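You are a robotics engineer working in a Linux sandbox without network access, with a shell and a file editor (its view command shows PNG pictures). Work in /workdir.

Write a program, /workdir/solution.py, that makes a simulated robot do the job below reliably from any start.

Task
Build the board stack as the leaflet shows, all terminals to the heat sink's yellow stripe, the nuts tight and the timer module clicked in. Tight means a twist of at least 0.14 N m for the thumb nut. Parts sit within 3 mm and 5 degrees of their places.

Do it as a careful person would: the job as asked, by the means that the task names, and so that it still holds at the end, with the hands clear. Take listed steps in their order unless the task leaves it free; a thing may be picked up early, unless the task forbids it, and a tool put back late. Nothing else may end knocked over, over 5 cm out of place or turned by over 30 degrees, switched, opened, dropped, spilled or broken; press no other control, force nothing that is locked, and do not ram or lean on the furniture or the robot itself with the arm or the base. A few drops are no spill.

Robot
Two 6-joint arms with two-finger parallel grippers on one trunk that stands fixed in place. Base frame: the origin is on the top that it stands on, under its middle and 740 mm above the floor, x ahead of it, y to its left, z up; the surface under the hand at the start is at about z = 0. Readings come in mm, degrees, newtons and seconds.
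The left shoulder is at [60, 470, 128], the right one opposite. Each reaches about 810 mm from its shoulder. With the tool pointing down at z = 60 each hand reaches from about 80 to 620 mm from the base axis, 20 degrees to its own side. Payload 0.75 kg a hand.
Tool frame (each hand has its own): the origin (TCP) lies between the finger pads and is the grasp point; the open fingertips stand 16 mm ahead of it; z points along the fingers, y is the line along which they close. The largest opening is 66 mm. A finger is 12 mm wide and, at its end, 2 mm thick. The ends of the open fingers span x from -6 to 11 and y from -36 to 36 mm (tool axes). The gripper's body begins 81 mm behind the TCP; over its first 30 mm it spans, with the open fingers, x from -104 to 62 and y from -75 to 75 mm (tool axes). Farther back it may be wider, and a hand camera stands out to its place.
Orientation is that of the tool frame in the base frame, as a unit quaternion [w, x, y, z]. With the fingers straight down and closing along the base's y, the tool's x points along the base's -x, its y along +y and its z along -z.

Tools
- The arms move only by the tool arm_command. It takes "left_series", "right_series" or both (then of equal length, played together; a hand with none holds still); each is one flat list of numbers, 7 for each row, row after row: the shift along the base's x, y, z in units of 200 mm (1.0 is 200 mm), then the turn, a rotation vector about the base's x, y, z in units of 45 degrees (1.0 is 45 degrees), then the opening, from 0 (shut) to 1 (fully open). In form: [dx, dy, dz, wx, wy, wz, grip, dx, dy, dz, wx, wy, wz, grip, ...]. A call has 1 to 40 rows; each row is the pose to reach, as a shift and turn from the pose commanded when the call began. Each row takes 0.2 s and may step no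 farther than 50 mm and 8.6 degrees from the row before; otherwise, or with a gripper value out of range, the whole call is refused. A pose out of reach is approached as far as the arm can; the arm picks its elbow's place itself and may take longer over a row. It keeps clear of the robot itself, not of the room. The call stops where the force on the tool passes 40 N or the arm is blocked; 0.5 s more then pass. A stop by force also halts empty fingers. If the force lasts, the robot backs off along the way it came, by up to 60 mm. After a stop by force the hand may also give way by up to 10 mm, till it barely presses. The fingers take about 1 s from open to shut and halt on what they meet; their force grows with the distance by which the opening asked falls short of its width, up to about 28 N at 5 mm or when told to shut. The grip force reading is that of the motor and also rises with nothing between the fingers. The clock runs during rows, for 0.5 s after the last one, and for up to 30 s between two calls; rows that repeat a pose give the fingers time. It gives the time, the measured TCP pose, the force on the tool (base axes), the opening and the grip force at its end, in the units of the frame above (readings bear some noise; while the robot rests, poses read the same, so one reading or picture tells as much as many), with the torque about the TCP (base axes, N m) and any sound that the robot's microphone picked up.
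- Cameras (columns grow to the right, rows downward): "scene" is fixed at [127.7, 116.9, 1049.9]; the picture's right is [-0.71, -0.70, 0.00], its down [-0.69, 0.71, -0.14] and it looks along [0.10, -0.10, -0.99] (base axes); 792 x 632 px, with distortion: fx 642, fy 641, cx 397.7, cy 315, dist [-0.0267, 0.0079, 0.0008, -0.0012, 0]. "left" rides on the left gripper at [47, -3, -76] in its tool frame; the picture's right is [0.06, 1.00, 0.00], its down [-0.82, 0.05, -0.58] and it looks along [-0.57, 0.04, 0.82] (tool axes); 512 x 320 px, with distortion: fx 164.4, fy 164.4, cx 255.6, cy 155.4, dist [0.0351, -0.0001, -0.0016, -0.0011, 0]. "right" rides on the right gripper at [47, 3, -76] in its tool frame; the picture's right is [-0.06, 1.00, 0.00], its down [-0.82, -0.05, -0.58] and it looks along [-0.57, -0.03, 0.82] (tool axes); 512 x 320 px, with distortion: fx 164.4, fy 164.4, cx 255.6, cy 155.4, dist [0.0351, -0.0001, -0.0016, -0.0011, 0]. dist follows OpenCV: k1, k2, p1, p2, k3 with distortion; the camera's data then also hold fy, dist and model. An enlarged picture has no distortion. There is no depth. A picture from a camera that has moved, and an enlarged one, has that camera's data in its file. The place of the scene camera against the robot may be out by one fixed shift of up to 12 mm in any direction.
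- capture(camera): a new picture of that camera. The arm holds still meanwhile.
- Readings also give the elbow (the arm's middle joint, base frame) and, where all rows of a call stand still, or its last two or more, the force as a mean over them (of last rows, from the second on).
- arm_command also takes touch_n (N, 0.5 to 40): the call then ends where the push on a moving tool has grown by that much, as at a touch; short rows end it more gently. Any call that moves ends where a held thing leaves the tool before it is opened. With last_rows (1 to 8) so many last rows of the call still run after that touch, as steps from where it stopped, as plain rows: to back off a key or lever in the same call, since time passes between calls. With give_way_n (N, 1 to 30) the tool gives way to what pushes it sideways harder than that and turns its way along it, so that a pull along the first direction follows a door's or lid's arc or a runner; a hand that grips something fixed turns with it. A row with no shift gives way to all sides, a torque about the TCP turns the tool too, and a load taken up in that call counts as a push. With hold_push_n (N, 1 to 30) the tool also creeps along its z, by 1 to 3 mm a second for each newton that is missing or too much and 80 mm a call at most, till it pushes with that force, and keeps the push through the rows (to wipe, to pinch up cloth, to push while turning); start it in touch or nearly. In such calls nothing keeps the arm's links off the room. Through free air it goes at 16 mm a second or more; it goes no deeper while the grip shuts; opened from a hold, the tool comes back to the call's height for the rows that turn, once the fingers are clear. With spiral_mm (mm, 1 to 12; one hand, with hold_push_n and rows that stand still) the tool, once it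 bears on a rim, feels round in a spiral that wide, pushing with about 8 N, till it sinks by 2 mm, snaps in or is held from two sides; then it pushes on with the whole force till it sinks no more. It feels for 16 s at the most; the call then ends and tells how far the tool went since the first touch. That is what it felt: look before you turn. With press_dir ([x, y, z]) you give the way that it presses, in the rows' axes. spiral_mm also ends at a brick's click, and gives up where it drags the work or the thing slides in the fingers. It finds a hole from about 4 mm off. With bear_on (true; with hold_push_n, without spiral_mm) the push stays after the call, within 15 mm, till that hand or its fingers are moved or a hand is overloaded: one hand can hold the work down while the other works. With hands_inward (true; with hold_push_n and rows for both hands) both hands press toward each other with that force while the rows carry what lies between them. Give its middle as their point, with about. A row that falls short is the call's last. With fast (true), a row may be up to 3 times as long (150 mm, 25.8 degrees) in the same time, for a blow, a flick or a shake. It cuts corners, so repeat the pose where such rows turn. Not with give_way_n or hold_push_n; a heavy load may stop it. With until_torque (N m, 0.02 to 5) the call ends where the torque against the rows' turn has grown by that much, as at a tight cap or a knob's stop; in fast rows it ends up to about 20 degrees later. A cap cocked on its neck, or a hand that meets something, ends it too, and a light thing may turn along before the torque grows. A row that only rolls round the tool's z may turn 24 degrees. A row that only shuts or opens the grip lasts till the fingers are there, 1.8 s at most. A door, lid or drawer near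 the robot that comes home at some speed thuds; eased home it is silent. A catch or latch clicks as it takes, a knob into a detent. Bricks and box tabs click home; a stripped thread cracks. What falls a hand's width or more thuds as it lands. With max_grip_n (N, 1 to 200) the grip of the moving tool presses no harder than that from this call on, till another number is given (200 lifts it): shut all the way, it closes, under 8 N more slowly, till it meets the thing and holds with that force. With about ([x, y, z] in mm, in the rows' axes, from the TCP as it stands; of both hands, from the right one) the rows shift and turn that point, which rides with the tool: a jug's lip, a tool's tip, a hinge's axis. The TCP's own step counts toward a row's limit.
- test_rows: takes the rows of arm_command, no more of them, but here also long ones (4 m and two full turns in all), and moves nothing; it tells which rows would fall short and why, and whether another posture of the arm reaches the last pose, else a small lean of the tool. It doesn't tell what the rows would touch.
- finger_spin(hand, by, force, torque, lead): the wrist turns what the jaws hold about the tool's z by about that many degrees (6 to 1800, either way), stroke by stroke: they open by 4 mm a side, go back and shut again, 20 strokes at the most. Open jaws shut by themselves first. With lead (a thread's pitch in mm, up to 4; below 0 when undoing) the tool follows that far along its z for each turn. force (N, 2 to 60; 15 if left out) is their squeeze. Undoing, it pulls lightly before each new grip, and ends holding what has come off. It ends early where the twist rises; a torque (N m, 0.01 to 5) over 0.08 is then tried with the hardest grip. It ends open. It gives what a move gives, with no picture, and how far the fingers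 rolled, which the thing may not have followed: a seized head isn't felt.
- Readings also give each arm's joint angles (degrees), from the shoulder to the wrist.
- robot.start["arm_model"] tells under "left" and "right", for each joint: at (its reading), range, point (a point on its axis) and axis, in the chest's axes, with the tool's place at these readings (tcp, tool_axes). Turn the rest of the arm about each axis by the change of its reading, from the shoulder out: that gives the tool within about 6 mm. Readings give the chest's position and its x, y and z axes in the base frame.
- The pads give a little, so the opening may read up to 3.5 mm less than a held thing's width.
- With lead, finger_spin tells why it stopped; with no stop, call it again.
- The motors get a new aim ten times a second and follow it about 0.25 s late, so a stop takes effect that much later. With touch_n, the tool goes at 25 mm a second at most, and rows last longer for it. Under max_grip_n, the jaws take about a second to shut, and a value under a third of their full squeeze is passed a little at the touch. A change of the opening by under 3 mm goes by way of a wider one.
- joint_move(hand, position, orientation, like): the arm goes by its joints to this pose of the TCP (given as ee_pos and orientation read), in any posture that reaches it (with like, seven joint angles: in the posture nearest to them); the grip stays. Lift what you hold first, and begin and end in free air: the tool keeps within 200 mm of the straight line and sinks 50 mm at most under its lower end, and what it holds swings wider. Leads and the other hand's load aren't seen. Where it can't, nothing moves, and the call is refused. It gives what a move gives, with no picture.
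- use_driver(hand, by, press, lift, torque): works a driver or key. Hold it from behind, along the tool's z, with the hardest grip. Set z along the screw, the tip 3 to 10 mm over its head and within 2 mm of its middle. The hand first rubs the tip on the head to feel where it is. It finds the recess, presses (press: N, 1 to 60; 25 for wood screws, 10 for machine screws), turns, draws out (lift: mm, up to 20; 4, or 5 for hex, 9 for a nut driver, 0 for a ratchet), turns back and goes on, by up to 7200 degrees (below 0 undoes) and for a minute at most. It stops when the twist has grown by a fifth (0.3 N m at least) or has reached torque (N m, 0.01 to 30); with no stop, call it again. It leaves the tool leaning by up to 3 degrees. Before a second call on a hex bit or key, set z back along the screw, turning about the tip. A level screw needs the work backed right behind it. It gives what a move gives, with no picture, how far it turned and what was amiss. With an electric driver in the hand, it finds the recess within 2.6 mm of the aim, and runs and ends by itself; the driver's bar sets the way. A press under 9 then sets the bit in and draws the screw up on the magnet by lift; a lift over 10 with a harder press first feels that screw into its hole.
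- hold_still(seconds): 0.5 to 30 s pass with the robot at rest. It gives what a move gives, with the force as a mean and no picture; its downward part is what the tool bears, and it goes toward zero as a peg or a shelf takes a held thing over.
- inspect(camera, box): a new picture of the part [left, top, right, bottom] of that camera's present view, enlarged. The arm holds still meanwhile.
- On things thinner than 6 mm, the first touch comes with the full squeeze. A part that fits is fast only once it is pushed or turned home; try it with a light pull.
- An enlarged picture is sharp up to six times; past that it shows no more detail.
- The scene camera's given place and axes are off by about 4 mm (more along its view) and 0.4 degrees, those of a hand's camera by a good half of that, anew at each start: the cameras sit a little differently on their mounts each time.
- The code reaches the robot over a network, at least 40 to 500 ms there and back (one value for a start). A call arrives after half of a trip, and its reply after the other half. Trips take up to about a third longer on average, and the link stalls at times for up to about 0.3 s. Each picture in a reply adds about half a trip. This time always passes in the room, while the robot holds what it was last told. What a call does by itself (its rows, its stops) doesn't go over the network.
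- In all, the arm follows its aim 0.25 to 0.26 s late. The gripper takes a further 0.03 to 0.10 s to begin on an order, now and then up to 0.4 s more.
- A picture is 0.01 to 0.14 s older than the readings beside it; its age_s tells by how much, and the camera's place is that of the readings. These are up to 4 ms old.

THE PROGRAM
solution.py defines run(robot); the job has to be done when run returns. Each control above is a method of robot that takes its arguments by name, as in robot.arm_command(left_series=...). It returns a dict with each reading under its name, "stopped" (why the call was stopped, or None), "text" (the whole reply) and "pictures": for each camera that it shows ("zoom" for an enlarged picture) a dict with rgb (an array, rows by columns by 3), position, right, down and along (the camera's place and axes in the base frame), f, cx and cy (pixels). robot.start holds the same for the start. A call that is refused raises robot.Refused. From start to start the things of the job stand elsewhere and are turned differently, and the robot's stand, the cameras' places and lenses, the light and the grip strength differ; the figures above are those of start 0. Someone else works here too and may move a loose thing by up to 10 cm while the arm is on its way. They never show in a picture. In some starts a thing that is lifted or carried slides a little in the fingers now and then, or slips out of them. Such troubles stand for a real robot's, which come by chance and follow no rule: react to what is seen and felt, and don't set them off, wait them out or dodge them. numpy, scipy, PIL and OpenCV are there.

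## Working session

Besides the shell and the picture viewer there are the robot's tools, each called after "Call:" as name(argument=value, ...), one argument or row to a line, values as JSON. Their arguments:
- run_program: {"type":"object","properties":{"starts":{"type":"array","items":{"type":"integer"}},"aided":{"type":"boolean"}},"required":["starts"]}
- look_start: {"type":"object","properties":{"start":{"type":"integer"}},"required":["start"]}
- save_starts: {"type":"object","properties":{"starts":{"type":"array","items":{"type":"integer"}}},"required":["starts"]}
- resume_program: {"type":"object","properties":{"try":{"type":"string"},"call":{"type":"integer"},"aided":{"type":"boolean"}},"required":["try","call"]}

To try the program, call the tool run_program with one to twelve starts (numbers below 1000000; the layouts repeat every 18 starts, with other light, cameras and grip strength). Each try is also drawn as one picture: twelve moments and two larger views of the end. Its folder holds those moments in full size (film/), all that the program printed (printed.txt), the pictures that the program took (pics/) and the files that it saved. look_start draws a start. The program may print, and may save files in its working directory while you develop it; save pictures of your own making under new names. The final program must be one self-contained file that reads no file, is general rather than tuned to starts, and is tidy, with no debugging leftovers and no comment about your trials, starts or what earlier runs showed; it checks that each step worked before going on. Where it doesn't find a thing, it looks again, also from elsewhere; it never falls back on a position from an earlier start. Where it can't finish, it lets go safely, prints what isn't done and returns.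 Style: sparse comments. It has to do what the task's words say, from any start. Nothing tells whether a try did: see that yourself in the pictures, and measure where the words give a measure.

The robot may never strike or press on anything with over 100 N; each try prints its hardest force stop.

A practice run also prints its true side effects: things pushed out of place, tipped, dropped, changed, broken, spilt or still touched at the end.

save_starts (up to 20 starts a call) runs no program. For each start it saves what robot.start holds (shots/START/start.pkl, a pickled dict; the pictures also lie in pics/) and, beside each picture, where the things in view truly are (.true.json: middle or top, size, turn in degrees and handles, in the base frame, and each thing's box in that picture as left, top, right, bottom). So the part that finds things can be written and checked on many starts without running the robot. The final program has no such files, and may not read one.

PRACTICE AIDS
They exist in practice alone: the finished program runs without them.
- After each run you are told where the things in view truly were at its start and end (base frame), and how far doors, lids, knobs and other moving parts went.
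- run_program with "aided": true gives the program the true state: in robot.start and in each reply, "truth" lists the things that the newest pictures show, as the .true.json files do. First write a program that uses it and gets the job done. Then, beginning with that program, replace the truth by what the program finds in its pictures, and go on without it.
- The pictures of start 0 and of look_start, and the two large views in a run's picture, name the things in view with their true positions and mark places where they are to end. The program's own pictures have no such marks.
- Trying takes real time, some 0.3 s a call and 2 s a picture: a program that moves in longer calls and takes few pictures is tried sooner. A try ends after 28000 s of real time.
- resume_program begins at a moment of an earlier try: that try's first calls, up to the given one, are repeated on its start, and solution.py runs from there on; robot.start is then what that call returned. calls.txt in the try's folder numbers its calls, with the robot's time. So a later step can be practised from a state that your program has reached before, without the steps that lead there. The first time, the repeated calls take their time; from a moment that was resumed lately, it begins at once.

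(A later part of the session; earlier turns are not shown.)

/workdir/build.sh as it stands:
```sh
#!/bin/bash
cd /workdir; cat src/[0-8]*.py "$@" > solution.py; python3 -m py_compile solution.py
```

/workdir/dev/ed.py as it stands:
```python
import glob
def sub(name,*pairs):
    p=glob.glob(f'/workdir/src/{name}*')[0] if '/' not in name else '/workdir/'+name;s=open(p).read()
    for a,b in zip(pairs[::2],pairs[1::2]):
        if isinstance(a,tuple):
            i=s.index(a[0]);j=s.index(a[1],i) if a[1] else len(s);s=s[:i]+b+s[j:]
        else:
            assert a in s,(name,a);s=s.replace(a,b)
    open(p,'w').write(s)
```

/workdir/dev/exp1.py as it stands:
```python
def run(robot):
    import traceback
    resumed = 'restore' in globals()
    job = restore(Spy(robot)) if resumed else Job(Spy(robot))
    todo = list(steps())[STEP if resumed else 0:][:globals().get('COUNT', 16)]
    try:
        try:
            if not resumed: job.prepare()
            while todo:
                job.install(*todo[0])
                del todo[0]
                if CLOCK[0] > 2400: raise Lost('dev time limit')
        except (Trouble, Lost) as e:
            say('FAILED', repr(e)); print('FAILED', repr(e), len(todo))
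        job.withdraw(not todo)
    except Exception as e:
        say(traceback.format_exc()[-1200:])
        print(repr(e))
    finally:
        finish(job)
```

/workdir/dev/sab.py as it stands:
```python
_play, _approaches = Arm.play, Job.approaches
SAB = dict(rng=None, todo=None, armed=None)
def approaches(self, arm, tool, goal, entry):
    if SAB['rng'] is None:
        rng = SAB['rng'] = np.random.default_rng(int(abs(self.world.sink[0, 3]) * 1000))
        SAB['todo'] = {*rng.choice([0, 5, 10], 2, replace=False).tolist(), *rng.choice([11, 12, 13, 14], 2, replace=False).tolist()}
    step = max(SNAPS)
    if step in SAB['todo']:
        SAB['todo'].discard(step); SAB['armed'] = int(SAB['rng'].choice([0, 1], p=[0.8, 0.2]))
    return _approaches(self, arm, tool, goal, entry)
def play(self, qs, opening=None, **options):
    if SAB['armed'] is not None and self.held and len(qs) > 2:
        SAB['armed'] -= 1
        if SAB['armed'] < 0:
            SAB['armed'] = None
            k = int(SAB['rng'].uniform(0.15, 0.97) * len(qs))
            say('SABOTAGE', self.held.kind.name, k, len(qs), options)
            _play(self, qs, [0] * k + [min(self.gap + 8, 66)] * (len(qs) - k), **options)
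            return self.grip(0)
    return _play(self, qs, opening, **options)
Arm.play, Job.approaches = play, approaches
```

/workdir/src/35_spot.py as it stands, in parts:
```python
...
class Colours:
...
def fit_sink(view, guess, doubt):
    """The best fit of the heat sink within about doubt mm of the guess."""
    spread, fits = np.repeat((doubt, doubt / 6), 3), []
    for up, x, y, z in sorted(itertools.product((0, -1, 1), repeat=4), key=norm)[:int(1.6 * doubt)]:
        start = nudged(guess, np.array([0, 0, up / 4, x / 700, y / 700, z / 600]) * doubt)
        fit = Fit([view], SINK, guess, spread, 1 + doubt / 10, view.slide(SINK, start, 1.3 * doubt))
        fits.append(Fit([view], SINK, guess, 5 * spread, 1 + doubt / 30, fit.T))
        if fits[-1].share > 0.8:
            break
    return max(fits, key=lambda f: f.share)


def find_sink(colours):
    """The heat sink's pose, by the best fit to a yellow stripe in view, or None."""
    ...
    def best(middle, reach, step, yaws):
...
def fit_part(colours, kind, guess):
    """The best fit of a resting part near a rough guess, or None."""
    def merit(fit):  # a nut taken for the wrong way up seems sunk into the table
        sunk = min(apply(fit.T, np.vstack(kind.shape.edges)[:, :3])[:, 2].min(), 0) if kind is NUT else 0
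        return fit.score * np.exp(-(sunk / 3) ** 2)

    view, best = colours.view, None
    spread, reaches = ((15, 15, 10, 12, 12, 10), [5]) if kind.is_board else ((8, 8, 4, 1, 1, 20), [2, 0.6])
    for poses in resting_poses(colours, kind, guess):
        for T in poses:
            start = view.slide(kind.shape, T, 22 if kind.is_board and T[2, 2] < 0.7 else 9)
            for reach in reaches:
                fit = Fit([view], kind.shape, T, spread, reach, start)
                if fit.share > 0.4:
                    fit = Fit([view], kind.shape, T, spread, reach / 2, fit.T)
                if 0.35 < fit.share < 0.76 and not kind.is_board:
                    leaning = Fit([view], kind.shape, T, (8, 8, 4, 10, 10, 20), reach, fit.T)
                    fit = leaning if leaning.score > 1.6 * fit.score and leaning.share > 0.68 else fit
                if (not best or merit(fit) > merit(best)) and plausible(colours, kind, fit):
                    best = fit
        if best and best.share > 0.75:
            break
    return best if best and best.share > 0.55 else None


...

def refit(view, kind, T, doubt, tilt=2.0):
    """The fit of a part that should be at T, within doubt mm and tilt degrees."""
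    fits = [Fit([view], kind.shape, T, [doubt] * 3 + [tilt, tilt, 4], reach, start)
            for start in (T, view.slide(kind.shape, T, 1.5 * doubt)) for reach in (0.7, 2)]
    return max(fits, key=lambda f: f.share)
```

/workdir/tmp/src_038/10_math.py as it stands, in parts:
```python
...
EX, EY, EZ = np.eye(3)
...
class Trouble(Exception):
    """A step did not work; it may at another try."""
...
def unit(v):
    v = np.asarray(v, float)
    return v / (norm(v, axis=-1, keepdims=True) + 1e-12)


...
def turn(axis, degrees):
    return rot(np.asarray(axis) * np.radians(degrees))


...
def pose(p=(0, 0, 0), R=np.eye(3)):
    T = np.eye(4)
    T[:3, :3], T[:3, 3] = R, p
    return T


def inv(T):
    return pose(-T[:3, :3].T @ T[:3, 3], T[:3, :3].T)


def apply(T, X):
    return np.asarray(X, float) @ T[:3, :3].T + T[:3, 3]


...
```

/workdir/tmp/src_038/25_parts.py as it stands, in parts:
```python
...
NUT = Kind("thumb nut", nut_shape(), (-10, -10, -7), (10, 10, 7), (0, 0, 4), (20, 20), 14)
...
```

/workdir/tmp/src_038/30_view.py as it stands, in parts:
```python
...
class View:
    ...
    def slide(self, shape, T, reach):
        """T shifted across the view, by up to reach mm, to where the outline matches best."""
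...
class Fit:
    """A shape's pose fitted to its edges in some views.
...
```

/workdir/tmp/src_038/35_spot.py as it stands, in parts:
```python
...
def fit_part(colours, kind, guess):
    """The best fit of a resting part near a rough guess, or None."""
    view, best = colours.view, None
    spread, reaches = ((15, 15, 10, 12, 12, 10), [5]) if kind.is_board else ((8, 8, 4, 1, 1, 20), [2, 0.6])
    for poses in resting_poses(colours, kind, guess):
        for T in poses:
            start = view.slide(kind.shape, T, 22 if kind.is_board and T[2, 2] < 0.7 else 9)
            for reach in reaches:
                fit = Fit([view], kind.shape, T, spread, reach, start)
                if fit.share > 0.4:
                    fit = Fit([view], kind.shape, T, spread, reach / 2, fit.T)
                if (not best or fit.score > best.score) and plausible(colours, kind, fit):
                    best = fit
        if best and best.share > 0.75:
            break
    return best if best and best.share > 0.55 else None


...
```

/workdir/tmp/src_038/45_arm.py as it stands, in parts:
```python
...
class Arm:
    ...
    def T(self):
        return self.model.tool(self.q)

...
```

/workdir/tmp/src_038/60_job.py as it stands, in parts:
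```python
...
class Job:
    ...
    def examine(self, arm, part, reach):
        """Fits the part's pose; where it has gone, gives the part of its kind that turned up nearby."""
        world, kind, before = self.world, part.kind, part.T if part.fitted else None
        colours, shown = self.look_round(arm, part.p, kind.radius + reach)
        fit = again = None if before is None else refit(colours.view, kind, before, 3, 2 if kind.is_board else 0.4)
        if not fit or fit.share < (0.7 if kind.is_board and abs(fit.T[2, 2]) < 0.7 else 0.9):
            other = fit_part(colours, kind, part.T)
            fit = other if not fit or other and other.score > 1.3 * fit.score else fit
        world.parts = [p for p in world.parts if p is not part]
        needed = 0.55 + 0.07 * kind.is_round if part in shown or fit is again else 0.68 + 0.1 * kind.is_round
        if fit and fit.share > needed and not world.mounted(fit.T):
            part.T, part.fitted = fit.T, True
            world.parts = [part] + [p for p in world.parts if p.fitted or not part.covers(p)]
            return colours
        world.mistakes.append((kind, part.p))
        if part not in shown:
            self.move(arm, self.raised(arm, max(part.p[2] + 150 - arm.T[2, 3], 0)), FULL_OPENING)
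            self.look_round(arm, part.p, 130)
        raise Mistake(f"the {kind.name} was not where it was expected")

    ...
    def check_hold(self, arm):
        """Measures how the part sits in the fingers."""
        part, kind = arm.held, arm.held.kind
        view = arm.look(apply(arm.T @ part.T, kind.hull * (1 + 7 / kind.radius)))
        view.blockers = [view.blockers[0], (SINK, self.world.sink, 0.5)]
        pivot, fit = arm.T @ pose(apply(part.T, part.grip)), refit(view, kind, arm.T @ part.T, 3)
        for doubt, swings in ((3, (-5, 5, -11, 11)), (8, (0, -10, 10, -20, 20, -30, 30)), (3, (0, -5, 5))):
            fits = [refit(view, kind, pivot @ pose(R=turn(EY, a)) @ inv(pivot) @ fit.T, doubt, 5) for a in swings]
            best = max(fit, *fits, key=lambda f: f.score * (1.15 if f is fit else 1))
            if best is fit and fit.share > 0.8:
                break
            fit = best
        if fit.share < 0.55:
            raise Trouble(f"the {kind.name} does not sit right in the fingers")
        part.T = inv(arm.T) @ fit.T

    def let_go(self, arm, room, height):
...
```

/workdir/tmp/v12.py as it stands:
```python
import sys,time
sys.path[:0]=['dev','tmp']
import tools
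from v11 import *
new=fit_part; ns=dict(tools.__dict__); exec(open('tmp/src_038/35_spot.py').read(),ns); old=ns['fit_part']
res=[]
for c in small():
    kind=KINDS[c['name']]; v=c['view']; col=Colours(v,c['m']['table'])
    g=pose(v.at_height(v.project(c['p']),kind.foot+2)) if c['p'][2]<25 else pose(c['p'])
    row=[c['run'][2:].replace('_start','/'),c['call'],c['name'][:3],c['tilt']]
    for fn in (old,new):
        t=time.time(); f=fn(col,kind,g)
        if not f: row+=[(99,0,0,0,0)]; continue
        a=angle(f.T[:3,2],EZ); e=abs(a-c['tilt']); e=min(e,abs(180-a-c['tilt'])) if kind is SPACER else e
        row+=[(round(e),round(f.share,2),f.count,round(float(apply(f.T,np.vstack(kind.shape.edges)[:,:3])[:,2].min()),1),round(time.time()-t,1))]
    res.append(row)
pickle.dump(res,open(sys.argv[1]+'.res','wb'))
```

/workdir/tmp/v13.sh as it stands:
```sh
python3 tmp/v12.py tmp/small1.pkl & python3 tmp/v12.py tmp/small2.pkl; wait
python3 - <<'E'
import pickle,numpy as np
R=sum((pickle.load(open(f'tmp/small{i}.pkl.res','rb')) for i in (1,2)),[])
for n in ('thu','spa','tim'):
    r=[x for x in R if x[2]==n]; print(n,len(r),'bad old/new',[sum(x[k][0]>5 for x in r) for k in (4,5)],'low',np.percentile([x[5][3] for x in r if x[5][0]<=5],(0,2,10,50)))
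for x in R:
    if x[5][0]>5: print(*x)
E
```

```bash
cd /workdir && python3 - <<'EOF'
import sys
sys.path.insert(0,'dev')
from ed import sub
sub('35',('    def merit(fit):','    view, best = colours.view, None'),'','merit(fit) > merit(best)','fit.score > best.score',
'''    return max(fits, key=lambda f: f.share)


def find_sink''','''    return max(fits, key=lambda f: f.share)


def find_sink''',
('def refit(view',None),'''def refit(view, kind, T, doubt, tilt=2.0):
    """The fit of a part that should be at T, within doubt mm and tilt degrees."""
    fits = [Fit([view], kind.shape, T, [doubt] * 3 + [tilt, tilt, 4], reach, start)
            for start in (T, view.slide(kind.shape, T, 1.5 * doubt)) for reach in (0.7, 2)]
    return max(fits, key=lambda f: f.share)


def right_way_up(view, kind, fit):
    """Seen along its axis, a nut fits either way up; more edges match if its collar is on the near side."""
    facing = unit(apply(inv(fit.T), view.T[:3, 3]))[2]
    if kind is not NUT or abs(facing) < 0.7:
        return fit
    other = refit(view, NUT, fit.T @ pose(5.3 * EZ, turn(EX, 180)), 2, 3)
    head, collar = (fit, other) if facing > 0 else (other, fit)
    return collar if collar.count > head.count + 9 else head

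''')
sub('60','''            part.T, part.fitted = fit.T, True
''','''            part.T, part.fitted = right_way_up(colours.view, kind, fit).T, True
''','''        part.T = inv(arm.T) @ fit.T
''','''        part.T = inv(arm.T) @ right_way_up(view, kind, fit).T
''')
sub('tmp/v12.py',"        if not f: row","        if f and fn is new: f=right_way_up(v,kind,f)\n        if not f: row")
EOF
bash tmp/v13.sh; sed -n '/def check_hold/,/def let_go/p' src/60_job.py | head -8; ./build.sh; python3 dev/lint.py
```

```text
thu 247 bad old/new [18, 2] low [-1.6   -1.012 -0.6    0.1  ]
spa 136 bad old/new [0, 0] low [-3.  -1.5 -1.2 -0.4]
tim 78 bad old/new [0, 0] low [2.7   3.608 4.1   4.7  ]
9/106 325 thu 168 (168, 0.81, 56, -3.1, 0.1) (8, 0.76, 86, 0.6, 0.2)
9/106 580 thu 168 (167, 0.84, 73, -2.9, 0.1) (9, 0.82, 93, 1.6, 0.1)
    def check_hold(self, arm):
        """Measures how the part sits in the fingers."""
        part, kind = arm.held, arm.held.kind
        view = arm.look(apply(arm.T @ part.T, kind.hull * (1 + 7 / kind.radius)))
        view.blockers = [view.blockers[0], (SINK, self.world.sink, 0.5)]
        pivot, fit = arm.T @ pose(apply(part.T, part.grip)), refit(view, kind, arm.T @ part.T, 3)
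        for doubt, swings in ((3, (-5, 5, -11, 11)), (8, (0, -10, 10, -20, 20, -30, 30)), (3, (0, -5, 5))):
            fits = [refit(view, kind, pivot @ pose(R=turn(EY, a)) @ inv(pivot) @ fit.T, doubt, 5) for a in swings]
unused globals ['run']
unused attrs ['__lt__']
unknown attrs ['FIRM', 'LIGHT', 'LOOSE', 'REACH']
long lines 0
```

```bash
cd /workdir && python3 - <<'EOF'
import sys
sys.path.insert(0,'dev')
from ed import sub
sub('60','''        if fit.share < 0.55:
            raise Trouble(f"the {kind.name} does not sit''','''        if fit.share < 0.55 or right_way_up(view, kind, fit) is not fit:
            raise Trouble(f"the {kind.name} does not sit''','''        part.T = inv(arm.T) @ right_way_up(view, kind, fit).T
''','''        part.T = inv(arm.T) @ fit.T
''')
sub('dev/sab.py',"{*rng.choice([0, 5, 10], 2, replace=False).tolist(), *rng.choice([11, 12, 13, 14], 2, replace=False).tolist()}","{*rng.choice([0, 5, 10], 1, replace=False).tolist(), *rng.choice([11, 12, 13, 14], 1, replace=False).tolist(), *rng.choice([2, 4, 7, 9, 15, 15], 1).tolist()}")
EOF
./build.sh dev/hooks.py dev/sab.py dev/exp1.py
```

```text
(no output)
```

Call:
run_program(
  starts=[123,124,125,126,127,128,129,130,131,132,133,134],
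  aided=true,
)

```text
start 123: the program ran to its end; ended at 1459 s after 718 calls; force stops 0; side effects: none; picture: runs/041_start123/film.png
truly, at the start (base frame, mm): stacking board middle [370.0, 250.0, 23.0], turned 62.0 degrees; stacking board middle [93.0, 301.0, 17.0], turned 10.0 degrees; stacking board middle [254.0, 234.0, 19.0], turned -118.0 degrees; spacer middle [422.0, 54.0, 12.0], turned 111.0 degrees; spacer middle [337.0, -90.0, 12.0], turned -135.0 degrees; spacer middle [425.0, -309.0, 12.0], turned 23.0 degrees; spacer middle [218.0, 42.0, 12.0], turned -169.0 degrees; spacer middle [436.0, -139.0, 12.0], turned -149.0 degrees; spacer middle [395.0, 119.0, 12.0], turned 21.0 degrees; spacer middle [428.0, -341.0, 12.0], turned -26.0 degrees; spacer middle [228.0, -56.0, 12.0], turned 149.0 degrees; thumb nut middle [476.0, -302.0, 7.0], turned 151.0 degrees; thumb nut middle [215.0, 93.0, 7.0], turned 161.0 degrees; thumb nut middle [438.0, -184.0, 7.0], turned 169.0 degrees; thumb nut middle [530.0, -183.0, 7.0], turned 41.0 degrees; timer module middle [402.0, -37.0, 14.0], turned 76.0 degrees
truly, at the end (base frame, mm): stacking board middle [309.0, 40.0, 41.0], turned -90.0 degrees; stacking board middle [309.0, 40.0, 67.0], turned -90.0 degrees; stacking board middle [308.0, 40.0, 94.0], turned -90.0 degrees; spacer middle [331.0, 103.0, 73.0], turned 112.0 degrees; spacer middle [330.0, -23.0, 73.0], turned -142.0 degrees; spacer middle [287.0, -23.0, 46.0], turned 62.0 degrees; spacer middle [287.0, 103.0, 46.0], turned -169.0 degrees; spacer middle [286.0, -23.0, 73.0], turned -138.0 degrees; spacer middle [331.0, 103.0, 46.0], turned 7.0 degrees; spacer middle [331.0, -23.0, 46.0], turned 22.0 degrees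; spacer middle [286.0, 103.0, 73.0], turned 137.0 degrees; thumb nut middle [286.0, 103.0, 94.0], turned -24.0 degrees; thumb nut middle [330.0, 103.0, 94.0], turned -85.0 degrees; thumb nut middle [330.0, -23.0, 94.0], turned 94.0 degrees; thumb nut middle [286.0, -23.0, 94.0], turned 120.0 degrees; timer module middle [320.0, 40.0, 102.0], turned -91.0 degrees

start 124: the program ran to its end; ended at 1441 s after 701 calls; force stops 0; side effects: none; picture: runs/041_start124/film.png
truly, at the start (base frame, mm): stacking board middle [430.0, 363.0, 9.0], turned -53.0 degrees; stacking board middle [266.0, 388.0, 17.0], turned -28.0 degrees; stacking board middle [84.0, 235.0, 9.0], turned 73.0 degrees; spacer middle [107.0, -33.0, 12.0], turned -49.0 degrees; spacer middle [373.0, 56.0, 12.0], turned -12.0 degrees; spacer middle [374.0, -190.0, 12.0], turned -69.0 degrees; spacer middle [35.0, -102.0, 12.0], turned -24.0 degrees; spacer middle [254.0, 186.0, 12.0], turned -121.0 degrees; spacer middle [160.0, 48.0, 12.0], turned -105.0 degrees; spacer middle [332.0, -336.0, 12.0], turned -3.0 degrees; spacer middle [63.0, -195.0, 12.0], turned -24.0 degrees; thumb nut middle [223.0, -72.0, 7.0], turned -11.0 degrees; thumb nut middle [311.0, -302.0, 13.0], turned 108.0 degrees; thumb nut middle [285.0, -146.0, 13.0], turned -34.0 degrees; thumb nut middle [149.0, 1.0, 7.0], turned -4.0 degrees; timer module middle [144.0, -114.0, 14.0], turned -62.0 degrees
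truly, at the end (base frame, mm): stacking board middle [259.0, 41.0, 41.0], turned -90.0 degrees; stacking board middle [259.0, 40.0, 67.0], turned -90.0 degrees; stacking board middle [258.0, 41.0, 94.0], turned -90.0 degrees; spacer middle [236.0, -22.0, 46.0], turned -59.0 degrees; spacer middle [280.0, -22.0, 73.0], turned -87.0 degrees; spacer middle [281.0, -22.0, 46.0], turned -53.0 degrees; spacer middle [280.0, 104.0, 46.0], turned -124.0 degrees; spacer middle [236.0, 104.0, 46.0], turned -91.0 degrees; spacer middle [236.0, -22.0, 73.0], turned 5.0 degrees; spacer middle [236.0, 103.0, 73.0], turned 6.0 degrees; thumb nut middle [236.0, 104.0, 94.0], turned -25.0 degrees; thumb nut middle [237.0, -22.0, 94.0], turned -54.0 degrees; thumb nut middle [281.0, -22.0, 94.0], turned 79.0 degrees; thumb nut middle [280.0, 104.0, 94.0], turned 123.0 degrees; timer module middle [270.0, 40.0, 102.0], turned -90.0 degrees; board rest middle [268.0, 300.0, 7.0], turned -90.0 degrees

start 125: the program ran to its end; ended at 1390 s after 729 calls; force stops 0; side effects: none; picture: runs/041_start125/film.png
truly, at the start (base frame, mm): stacking board middle [466.0, 304.0, 12.0], turned -157.0 degrees; stacking board middle [192.0, 342.0, 20.0], turned 99.0 degrees; stacking board middle [441.0, 118.0, 9.0], turned -4.0 degrees; spacer middle [257.0, -71.0, 12.0], turned 56.0 degrees; spacer middle [269.0, 75.0, 12.0], turned -7.0 degrees; spacer middle [438.0, -133.0, 12.0], turned -8.0 degrees; spacer middle [161.0, -331.0, 12.0], turned -128.0 degrees; spacer middle [273.0, -126.0, 12.0], turned -23.0 degrees; spacer middle [562.0, -327.0, 12.0], turned 40.0 degrees; spacer middle [210.0, -151.0, 12.0], turned 82.0 degrees; spacer middle [276.0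, -312.0, 6.0], turned 90.0 degrees; thumb nut middle [65.0, -154.0, 7.0], turned 17.0 degrees; thumb nut middle [235.0, -21.0, 7.0], turned 34.0 degrees; thumb nut middle [342.0, -339.0, 13.0], turned -149.0 degrees; thumb nut middle [493.0, -88.0, 7.0], turned -123.0 degrees; timer module middle [146.0, -182.0, 14.0], turned 116.0 degrees
truly, at the end (base frame, mm): stacking board middle [359.0, -11.0, 41.0], turned -90.0 degrees; stacking board middle [359.0, -11.0, 67.0], turned -90.0 degrees; stacking board middle [358.0, -10.0, 94.0], turned -90.0 degrees; spacer middle [337.0, 52.0, 46.0], turned 70.0 degrees; spacer middle [380.0, 53.0, 46.0], turned -39.0 degrees; spacer middle [336.0, 52.0, 73.0], turned 4.0 degrees; spacer middle [337.0, -73.0, 46.0], turned -26.0 degrees; spacer middle [337.0, -73.0, 73.0], turned 70.0 degrees; spacer middle [380.0, 52.0, 73.0], turned 112.0 degrees; spacer middle [381.0, -73.0, 46.0], turned -65.0 degrees; thumb nut middle [380.0, -73.0, 94.0], turned 90.0 degrees; thumb nut middle [381.0, 53.0, 94.0], turned 164.0 degrees; thumb nut middle [337.0, 53.0, 94.0], turned 38.0 degrees; thumb nut middle [336.0, -73.0, 94.0], turned 146.0 degrees; timer module middle [370.0, -11.0, 102.0], turned -90.0 degrees; board rest middle [307.0, 277.0, 7.0], turned -86.0 degrees

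start 126: the program ran to its end; ended at 1140 s after 646 calls; force stops 0; side effects: none; picture: runs/041_start126/film.png
truly, at the start (base frame, mm): stacking board middle [469.0, 210.0, 9.0], turned 67.0 degrees; stacking board middle [200.0, 294.0, 18.0], turned -139.0 degrees; stacking board middle [340.0, 395.0, 23.0], turned -82.0 degrees; spacer middle [476.0, 83.0, 12.0], turned 100.0 degrees; spacer middle [402.0, -106.0, 18.0], turned -164.0 degrees; spacer middle [448.0, -39.0, 12.0], turned 73.0 degrees; spacer middle [412.0, -40.0, 12.0], turned -56.0 degrees; spacer middle [235.0, 135.0, 12.0], turned -120.0 degrees; spacer middle [297.0, -331.0, 12.0], turned 4.0 degrees; spacer middle [480.0, -119.0, 12.0], turned -28.0 degrees; spacer middle [465.0, 37.0, 12.0], turned -177.0 degrees; thumb nut middle [260.0, -68.0, 7.0], turned 131.0 degrees; thumb nut middle [223.0, -265.0, 7.0], turned 155.0 degrees; thumb nut middle [319.0, -278.0, 7.0], turned -76.0 degrees; thumb nut middle [256.0, 87.0, 7.0], turned 101.0 degrees; timer module middle [255.0, 181.0, 14.0], turned 4.0 degrees
truly, at the end (base frame, mm): stacking board middle [358.0, 90.0, 41.0], turned -90.0 degrees; stacking board middle [358.0, 90.0, 67.0], turned -90.0 degrees; stacking board middle [357.0, 91.0, 94.0], turned -90.0 degrees; spacer middle [335.0, 153.0, 46.0], turned 101.0 degrees; spacer middle [335.0, 27.0, 46.0], turned -146.0 degrees; spacer middle [335.0, 27.0, 73.0], turned 84.0 degrees; spacer middle [335.0, 154.0, 73.0], turned -57.0 degrees; spacer middle [379.0, 27.0, 46.0], turned 5.0 degrees; spacer middle [379.0, 28.0, 73.0], turned 8.0 degrees; spacer middle [379.0, 154.0, 73.0], turned -177.0 degrees; thumb nut middle [335.0, 153.0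, 94.0], turned 101.0 degrees; thumb nut middle [335.0, 27.0, 94.0], turned -52.0 degrees; thumb nut middle [379.0, 27.0, 94.0], turned 96.0 degrees; thumb nut middle [379.0, 153.0, 94.0], turned -156.0 degrees; timer module middle [369.0, 90.0, 102.0], turned -90.0 degrees; board rest middle [340.0, 395.0, 7.0], turned -82.0 degrees

start 127: the program ran to its end; ended at 1268 s after 688 calls; force stops 0; side effects: none; picture: runs/041_start127/film.png
truly, at the start (base frame, mm): stacking board middle [345.0, 257.0, 21.0], turned -178.0 degrees; stacking board middle [76.0, 220.0, 17.0], turned -79.0 degrees; stacking board middle [205.0, 266.0, 23.0], turned -74.0 degrees; spacer middle [385.0, 94.0, 12.0], turned 170.0 degrees; spacer middle [374.0, -271.0, 12.0], turned -124.0 degrees; spacer middle [300.0, -172.0, 18.0], turned -144.0 degrees; spacer middle [84.0, -272.0, 12.0], turned 125.0 degrees; spacer middle [386.0, -20.0, 12.0], turned -61.0 degrees; spacer middle [348.0, -115.0, 12.0], turned 159.0 degrees; spacer middle [80.0, -20.0, 12.0], turned -71.0 degrees; spacer middle [420.0, -209.0, 12.0], turned -56.0 degrees; thumb nut middle [115.0, -223.0, 7.0], turned 24.0 degrees; thumb nut middle [340.0, -41.0, 7.0], turned -38.0 degrees; thumb nut middle [399.0, -152.0, 7.0], turned 44.0 degrees; thumb nut middle [384.0, -90.0, 7.0], turned 118.0 degrees; timer module middle [141.0, 34.0, 14.0], turned -162.0 degrees
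truly, at the end (base frame, mm): stacking board middle [259.0, 40.0, 41.0], turned -90.0 degrees; stacking board middle [258.0, 40.0, 67.0], turned -91.0 degrees; stacking board middle [258.0, 40.0, 94.0], turned -91.0 degrees; spacer middle [236.0, 103.0, 46.0], turned 155.0 degrees; spacer middle [237.0, 103.0, 73.0], turned -46.0 degrees; spacer middle [235.0, -23.0, 46.0], turned -128.0 degrees; spacer middle [279.0, -23.0, 73.0], turned 112.0 degrees; spacer middle [281.0, 103.0, 73.0], turned -62.0 degrees; spacer middle [279.0, -24.0, 46.0], turned 173.0 degrees; spacer middle [235.0, -23.0, 73.0], turned 37.0 degrees; thumb nut middle [280.0, -24.0, 94.0], turned 126.0 degrees; thumb nut middle [281.0, 102.0, 94.0], turned -76.0 degrees; thumb nut middle [237.0, 103.0, 94.0], turned -166.0 degrees; thumb nut middle [236.0, -23.0, 94.0], turned -122.0 degrees; timer module middle [270.0, 39.0, 102.0], turned -91.0 degrees; board rest middle [229.0, 230.0, 7.0], turned -91.0 degrees

start 128: the program ran to its end; ended at 1601 s after 730 calls; force stops 0; side effects: none; picture: runs/041_start128/film.png
truly, at the start (base frame, mm): stacking board middle [140.0, 253.0, 18.0], turned 15.0 degrees; stacking board middle [172.0, 89.0, 9.0], turned -179.0 degrees; stacking board middle [325.0, 349.0, 18.0], turned -37.0 degrees; spacer middle [447.0, -83.0, 12.0], turned 163.0 degrees; spacer middle [216.0, -215.0, 12.0], turned -119.0 degrees; spacer middle [258.0, -234.0, 12.0], turned 130.0 degrees; spacer middle [422.0, -225.0, 18.0], turned 23.0 degrees; spacer middle [242.0, -165.0, 12.0], turned -156.0 degrees; spacer middle [456.0, -379.0, 6.0], turned -11.0 degrees; spacer middle [500.0, -244.0, 6.0], turned 86.0 degrees; spacer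 middle [446.0, -24.0, 12.0], turned -158.0 degrees; thumb nut middle [444.0, 15.0, 7.0], turned -139.0 degrees; thumb nut middle [344.0, 132.0, 7.0], turned 75.0 degrees; thumb nut middle [308.0, -420.0, 7.0], turned -3.0 degrees; thumb nut middle [270.0, -73.0, 7.0], turned 61.0 degrees; timer module middle [116.0, -220.0, 14.0], turned -11.0 degrees
truly, at the end (base frame, mm): stacking board middle [359.0, -9.0, 41.0], turned -90.0 degrees; stacking board middle [359.0, -9.0, 67.0], turned -90.0 degrees; stacking board middle [358.0, -8.0, 94.0], turned -90.0 degrees; spacer middle [380.0, -72.0, 73.0], turned 159.0 degrees; spacer middle [336.0, -72.0, 46.0], turned -134.0 degrees; spacer middle [381.0, -72.0, 46.0], turned 66.0 degrees; spacer middle [380.0, 54.0, 46.0], turned 8.0 degrees; spacer middle [336.0, 54.0, 46.0], turned -108.0 degrees; spacer middle [380.0, 54.0, 73.0], turned -158.0 degrees; spacer middle [336.0, 53.0, 73.0], turned -34.0 degrees; spacer middle [336.0, -72.0, 73.0], turned -156.0 degrees; thumb nut middle [337.0, -72.0, 94.0], turned -69.0 degrees; thumb nut middle [381.0, 54.0, 94.0], turned 177.0 degrees; thumb nut middle [381.0, -72.0, 94.0], turned -140.0 degrees; thumb nut middle [337.0, 54.0, 94.0], turned 22.0 degrees; timer module middle [370.0, -9.0, 102.0], turned -90.0 degrees

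start 129: the program ran to its end; ended at 1191 s after 659 calls; force stops 0; side effects: none; picture: runs/041_start129/film.png
truly, at the start (base frame, mm): stacking board middle [242.0, 296.0, 21.0], turned -161.0 degrees; stacking board middle [21.0, 256.0, 18.0], turned 169.0 degrees; stacking board middle [35.0, 126.0, 9.0], turned -9.0 degrees; spacer middle [106.0, 45.0, 12.0], turned -77.0 degrees; spacer middle [272.0, -306.0, 18.0], turned -128.0 degrees; spacer middle [-75.0, -162.0, 12.0], turned -9.0 degrees; spacer middle [330.0, -408.0, 12.0], turned 95.0 degrees; spacer middle [472.0, -217.0, 12.0], turned -177.0 degrees; spacer middle [319.0, -47.0, 12.0], turned -15.0 degrees; spacer middle [419.0, -284.0, 12.0], turned 180.0 degrees; spacer middle [371.0, -324.0, 12.0], turned -176.0 degrees; thumb nut middle [17.0, -201.0, 7.0], turned -57.0 degrees; thumb nut middle [345.0, -164.0, 7.0], turned -106.0 degrees; thumb nut middle [234.0, -153.0, 7.0], turned 92.0 degrees; thumb nut middle [131.0, -128.0, 7.0], turned -123.0 degrees; timer module middle [313.0, 16.0, 14.0], turned 121.0 degrees
truly, at the end (base frame, mm): stacking board middle [208.0, -11.0, 41.0], turned -90.0 degrees; stacking board middle [208.0, -11.0, 67.0], turned -90.0 degrees; stacking board middle [207.0, -10.0, 94.0], turned -90.0 degrees; spacer middle [186.0, -73.0, 46.0], turned -71.0 degrees; spacer middle [186.0, 52.0, 73.0], turned 135.0 degrees; spacer middle [230.0, -73.0, 73.0], turned -148.0 degrees; spacer middle [186.0, -73.0, 73.0], turned 36.0 degrees; spacer middle [186.0, 52.0, 46.0], turned -134.0 degrees; spacer middle [230.0, -74.0, 46.0], turned -132.0 degrees; thumb nut middle [186.0, -74.0, 94.0], turned 120.0 degrees; thumb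 nut middle [230.0, 52.0, 94.0], turned -2.0 degrees; thumb nut middle [186.0, 52.0, 94.0], turned -127.0 degrees; thumb nut middle [230.0, -74.0, 94.0], turned -38.0 degrees; timer module middle [219.0, -11.0, 102.0], turned -90.0 degrees; peg plate middle [203.0, -287.0, 7.0], turned -100.0 degrees; notebook middle [468.0, 470.0, 7.0], turned -96.0 degrees

start 130: the program ran to its end; ended at 1251 s after 678 calls; force stops 0; side effects: none; picture: runs/041_start130/film.png
truly, at the start (base frame, mm): stacking board middle [276.0, 309.0, 17.0], turned -104.0 degrees; stacking board middle [4.0, 173.0, 20.0], turned 59.0 degrees; stacking board middle [130.0, 248.0, 23.0], turned -86.0 degrees; spacer middle [196.0, -370.0, 12.0], turned -148.0 degrees; spacer middle [135.0, -195.0, 12.0], turned 28.0 degrees; spacer middle [291.0, -52.0, 12.0], turned 27.0 degrees; spacer middle [206.0, -422.0, 12.0], turned -4.0 degrees; spacer middle [74.0, -70.0, 12.0], turned 6.0 degrees; spacer middle [94.0, 5.0, 12.0], turned 41.0 degrees; spacer middle [134.0, 68.0, 12.0], turned 42.0 degrees; thumb nut middle [199.0, 163.0, 7.0], turned -164.0 degrees; thumb nut middle [93.0, -123.0, 7.0], turned 53.0 degrees; thumb nut middle [228.0, -249.0, 13.0], turned -133.0 degrees; thumb nut middle [432.0, -245.0, 7.0], turned 105.0 degrees; timer module middle [67.0, -334.0, 14.0], turned -111.0 degrees; leaflet middle [454.0, 27.0, 133.0], turned -95.0 degrees
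truly, at the end (base frame, mm): stacking board middle [208.0, -10.0, 41.0], turned -90.0 degrees; stacking board middle [207.0, -11.0, 67.0], turned -90.0 degrees; stacking board middle [208.0, -11.0, 94.0], turned -91.0 degrees; spacer middle [186.0, -73.0, 46.0], turned -119.0 degrees; spacer middle [186.0, 53.0, 73.0], turned 5.0 degrees; spacer middle [185.0, -74.0, 73.0], turned 44.0 degrees; spacer middle [230.0, 52.0, 73.0], turned -8.0 degrees; spacer middle [230.0, 52.0, 46.0], turned 85.0 degrees; spacer middle [185.0, 53.0, 46.0], turned 41.0 degrees; thumb nut middle [230.0, 52.0, 94.0], turned -65.0 degrees; thumb nut middle [186.0, -73.0, 94.0], turned 144.0 degrees; thumb nut middle [230.0, -74.0, 94.0], turned -28.0 degrees; thumb nut middle [186.0, 53.0, 94.0], turned -72.0 degrees; timer module middle [220.0, -10.0, 102.0], turned -90.0 degrees; notebook middle [468.0, 470.0, 7.0], turned -96.0 degrees; magnifying glass middle [498.0, -500.0, 9.0], turned -65.0 degrees

start 131: the program ran to its end; ended at 894 s after 534 calls; force stops 0; side effects: none; picture: runs/041_start131/film.png
truly, at the start (base frame, mm): stacking board middle [382.0, 299.0, 19.0], turned 4.0 degrees; stacking board middle [82.0, 279.0, 18.0], turned 174.0 degrees; stacking board middle [252.0, 265.0, 23.0], turned -104.0 degrees; spacer middle [147.0, -358.0, 12.0], turned -112.0 degrees; spacer middle [269.0, -103.0, 6.0], turned 1.0 degrees; spacer middle [413.0, -72.0, 12.0], turned -35.0 degrees; spacer middle [113.0, -142.0, 12.0], turned -137.0 degrees; spacer middle [393.0, 11.0, 12.0], turned -5.0 degrees; spacer middle [402.0, 163.0, 12.0], turned 164.0 degrees; spacer middle [420.0, 109.0, 12.0], turned 104.0 degrees; spacer middle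 [272.0, -175.0, 18.0], turned -130.0 degrees; thumb nut middle [463.0, -224.0, 7.0], turned 121.0 degrees; thumb nut middle [198.0, -164.0, 7.0], turned 109.0 degrees; thumb nut middle [180.0, -241.0, 7.0], turned -38.0 degrees; thumb nut middle [187.0, -89.0, 7.0], turned -28.0 degrees; timer module middle [341.0, -340.0, 14.0], turned 118.0 degrees
truly, at the end (base frame, mm): stacking board middle [309.0, 40.0, 41.0], turned -90.0 degrees; stacking board middle [309.0, 41.0, 68.0], turned -90.0 degrees; stacking board middle [252.0, 265.0, 23.0], turned -104.0 degrees; spacer middle [330.0, -22.0, 46.0], turned 114.0 degrees; spacer middle [331.0, -22.0, 73.0], turned -158.0 degrees; spacer middle [287.0, 104.0, 73.0], turned -51.0 degrees; spacer middle [286.0, -23.0, 46.0], turned -153.0 degrees; spacer middle [287.0, 103.0, 46.0], turned -3.0 degrees; spacer middle [330.0, 104.0, 73.0], turned 149.0 degrees; spacer middle [331.0, 103.0, 46.0], turned 100.0 degrees; spacer middle [302.0, 78.0, 67.0], turned -178.0 degrees; thumb nut middle [463.0, -224.0, 7.0], turned 121.0 degrees; thumb nut middle [198.0, -164.0, 7.0], turned 109.0 degrees; thumb nut middle [180.0, -241.0, 7.0], turned -38.0 degrees; thumb nut middle [187.0, -89.0, 7.0], turned -28.0 degrees; timer module middle [341.0, -340.0, 14.0], turned 118.0 degrees
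FAILED Lost('no spacer was found') 7

start 132: the program ran to its end; ended at 1775 s after 905 calls; force stops 1, the hardest at 40 N; side effects: none; picture: runs/041_start132/film.png
truly, at the start (base frame, mm): stacking board middle [404.0, 259.0, 19.0], turned -122.0 degrees; stacking board middle [239.0, 334.0, 18.0], turned 64.0 degrees; stacking board middle [314.0, 487.0, 18.0], turned 135.0 degrees; spacer middle [272.0, -15.0, 12.0], turned -68.0 degrees; spacer middle [418.0, -253.0, 18.0], turned 178.0 degrees; spacer middle [456.0, 18.0, 12.0], turned -1.0 degrees; spacer middle [309.0, -173.0, 18.0], turned 156.0 degrees; spacer middle [533.0, -134.0, 12.0], turned 151.0 degrees; spacer middle [207.0, -153.0, 12.0], turned 141.0 degrees; spacer middle [211.0, 91.0, 12.0], turned 62.0 degrees; spacer middle [180.0, -111.0, 12.0], turned 111.0 degrees; thumb nut middle [211.0, -275.0, 7.0], turned -37.0 degrees; thumb nut middle [255.0, -234.0, 7.0], turned 64.0 degrees; thumb nut middle [459.0, 55.0, 7.0], turned -155.0 degrees; thumb nut middle [463.0, -299.0, 7.0], turned -178.0 degrees; timer module middle [399.0, -292.0, 14.0], turned -105.0 degrees
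truly, at the end (base frame, mm): stacking board middle [359.0, 90.0, 41.0], turned -90.0 degrees; stacking board middle [359.0, 91.0, 67.0], turned -90.0 degrees; stacking board middle [359.0, 91.0, 94.0], turned -90.0 degrees; spacer middle [337.0, 154.0, 46.0], turned -50.0 degrees; spacer middle [380.0, 27.0, 46.0], turned -157.0 degrees; spacer middle [337.0, 154.0, 73.0], turned 26.0 degrees; spacer middle [337.0, 28.0, 46.0], turned 141.0 degrees; spacer middle [336.0, 28.0, 73.0], turned -175.0 degrees; spacer middle [381.0, 28.0, 73.0], turned 81.0 degrees; thumb nut middle [381.0, 28.0, 94.0], turned 126.0 degrees; thumb nut middle [337.0, 154.0, 94.0], turned -148.0 degrees; thumb nut middle [381.0, 154.0, 94.0], turned -126.0 degrees; thumb nut middle [337.0, 28.0, 94.0], turned 6.0 degrees; timer module middle [370.0, 91.0, 102.0], turned -90.0 degrees; board rest middle [348.0, 387.0, 7.0], turned -110.0 degrees; peg plate middle [361.0, -160.0, 7.0], turned -90.0 degrees

start 133: the program ran to its end; ended at 1435 s after 783 calls; force stops 0; side effects: none; picture: runs/041_start133/film.png
truly, at the start (base frame, mm): stacking board middle [286.0, 247.0, 23.0], turned 131.0 degrees; stacking board middle [124.0, 197.0, 17.0], turned 97.0 degrees; stacking board middle [368.0, 88.0, 9.0], turned -90.0 degrees; spacer middle [367.0, -216.0, 12.0], turned -14.0 degrees; spacer middle [223.0, -198.0, 18.0], turned -151.0 degrees; spacer middle [192.0, -237.0, 18.0], turned -99.0 degrees; spacer middle [124.0, -24.0, 12.0], turned 149.0 degrees; spacer middle [362.0, -75.0, 12.0], turned -66.0 degrees; spacer middle [15.0, -273.0, 12.0], turned -108.0 degrees; spacer middle [446.0, -258.0, 12.0], turned -46.0 degrees; spacer middle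 [87.0, -98.0, 12.0], turned 66.0 degrees; thumb nut middle [359.0, -131.0, 7.0], turned -52.0 degrees; thumb nut middle [250.0, -118.0, 13.0], turned -147.0 degrees; thumb nut middle [165.0, -75.0, 7.0], turned 155.0 degrees; thumb nut middle [56.0, -49.0, 7.0], turned -98.0 degrees; timer module middle [367.0, -261.0, 14.0], turned 135.0 degrees
truly, at the end (base frame, mm): stacking board middle [258.0, 39.0, 41.0], turned -90.0 degrees; stacking board middle [258.0, 40.0, 67.0], turned -90.0 degrees; stacking board middle [257.0, 39.0, 94.0], turned -90.0 degrees; spacer middle [279.0, -23.0, 46.0], turned 0.0 degrees; spacer middle [236.0, -23.0, 46.0], turned -163.0 degrees; spacer middle [279.0, -23.0, 73.0], turned -37.0 degrees; spacer middle [235.0, -23.0, 73.0], turned -140.0 degrees; spacer middle [236.0, 103.0, 73.0], turned 4.0 degrees; spacer middle [236.0, 102.0, 46.0], turned 83.0 degrees; thumb nut middle [235.0, -23.0, 94.0], turned -125.0 degrees; thumb nut middle [279.0, -24.0, 94.0], turned -116.0 degrees; thumb nut middle [235.0, 103.0, 94.0], turned 119.0 degrees; thumb nut middle [279.0, 102.0, 94.0], turned 6.0 degrees; timer module middle [269.0, 40.0, 102.0], turned -90.0 degrees; board rest middle [261.0, 280.0, 7.0], turned -99.0 degrees; peg plate middle [261.0, -210.0, 7.0], turned -90.0 degrees

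start 134: the program ran to its end; ended at 1267 s after 738 calls; force stops 0; side effects: none; picture: runs/041_start134/film.png
truly, at the start (base frame, mm): stacking board middle [430.0, 252.0, 16.0], turned 30.0 degrees; stacking board middle [155.0, 310.0, 21.0], turned 109.0 degrees; stacking board middle [263.0, 260.0, 23.0], turned -92.0 degrees; spacer middle [452.0, -55.0, 12.0], turned -155.0 degrees; spacer middle [229.0, 50.0, 12.0], turned -25.0 degrees; spacer middle [249.0, -385.0, 18.0], turned -38.0 degrees; spacer middle [92.0, -107.0, 12.0], turned -175.0 degrees; spacer middle [319.0, -403.0, 18.0], turned -135.0 degrees; spacer middle [197.0, -19.0, 12.0], turned 111.0 degrees; spacer middle [213.0, -213.0, 12.0], turned -65.0 degrees; spacer middle [428.0, -24.0, 12.0], turned -158.0 degrees; thumb nut middle [184.0, -76.0, 7.0], turned 106.0 degrees; thumb nut middle [432.0, -99.0, 7.0], turned 95.0 degrees; thumb nut middle [281.0, -183.0, 7.0], turned -16.0 degrees; thumb nut middle [163.0, -372.0, 7.0], turned -6.0 degrees; timer module middle [205.0, -440.0, 14.0], turned 127.0 degrees
truly, at the end (base frame, mm): stacking board middle [308.0, -61.0, 41.0], turned -90.0 degrees; stacking board middle [307.0, -61.0, 67.0], turned -90.0 degrees; stacking board middle [307.0, -61.0, 94.0], turned -90.0 degrees; spacer middle [286.0, 2.0, 73.0], turned -141.0 degrees; spacer middle [286.0, 2.0, 46.0], turned 9.0 degrees; spacer middle [329.0, -123.0, 73.0], turned -143.0 degrees; spacer middle [285.0, -123.0, 46.0], turned 79.0 degrees; spacer middle [329.0, -123.0, 46.0], turned -64.0 degrees; spacer middle [286.0, -123.0, 73.0], turned -158.0 degrees; thumb nut middle [285.0, -123.0, 94.0], turned -147.0 degrees; thumb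 nut middle [329.0, -124.0, 94.0], turned -147.0 degrees; thumb nut middle [330.0, 2.0, 94.0], turned 98.0 degrees; thumb nut middle [286.0, 3.0, 94.0], turned 127.0 degrees; timer module middle [319.0, -60.0, 102.0], turned -91.0 degrees; peg plate middle [311.0, -316.0, 7.0], turned -91.0 degrees; board rest middle [251.0, 237.0, 7.0], turned -98.0 degrees
```

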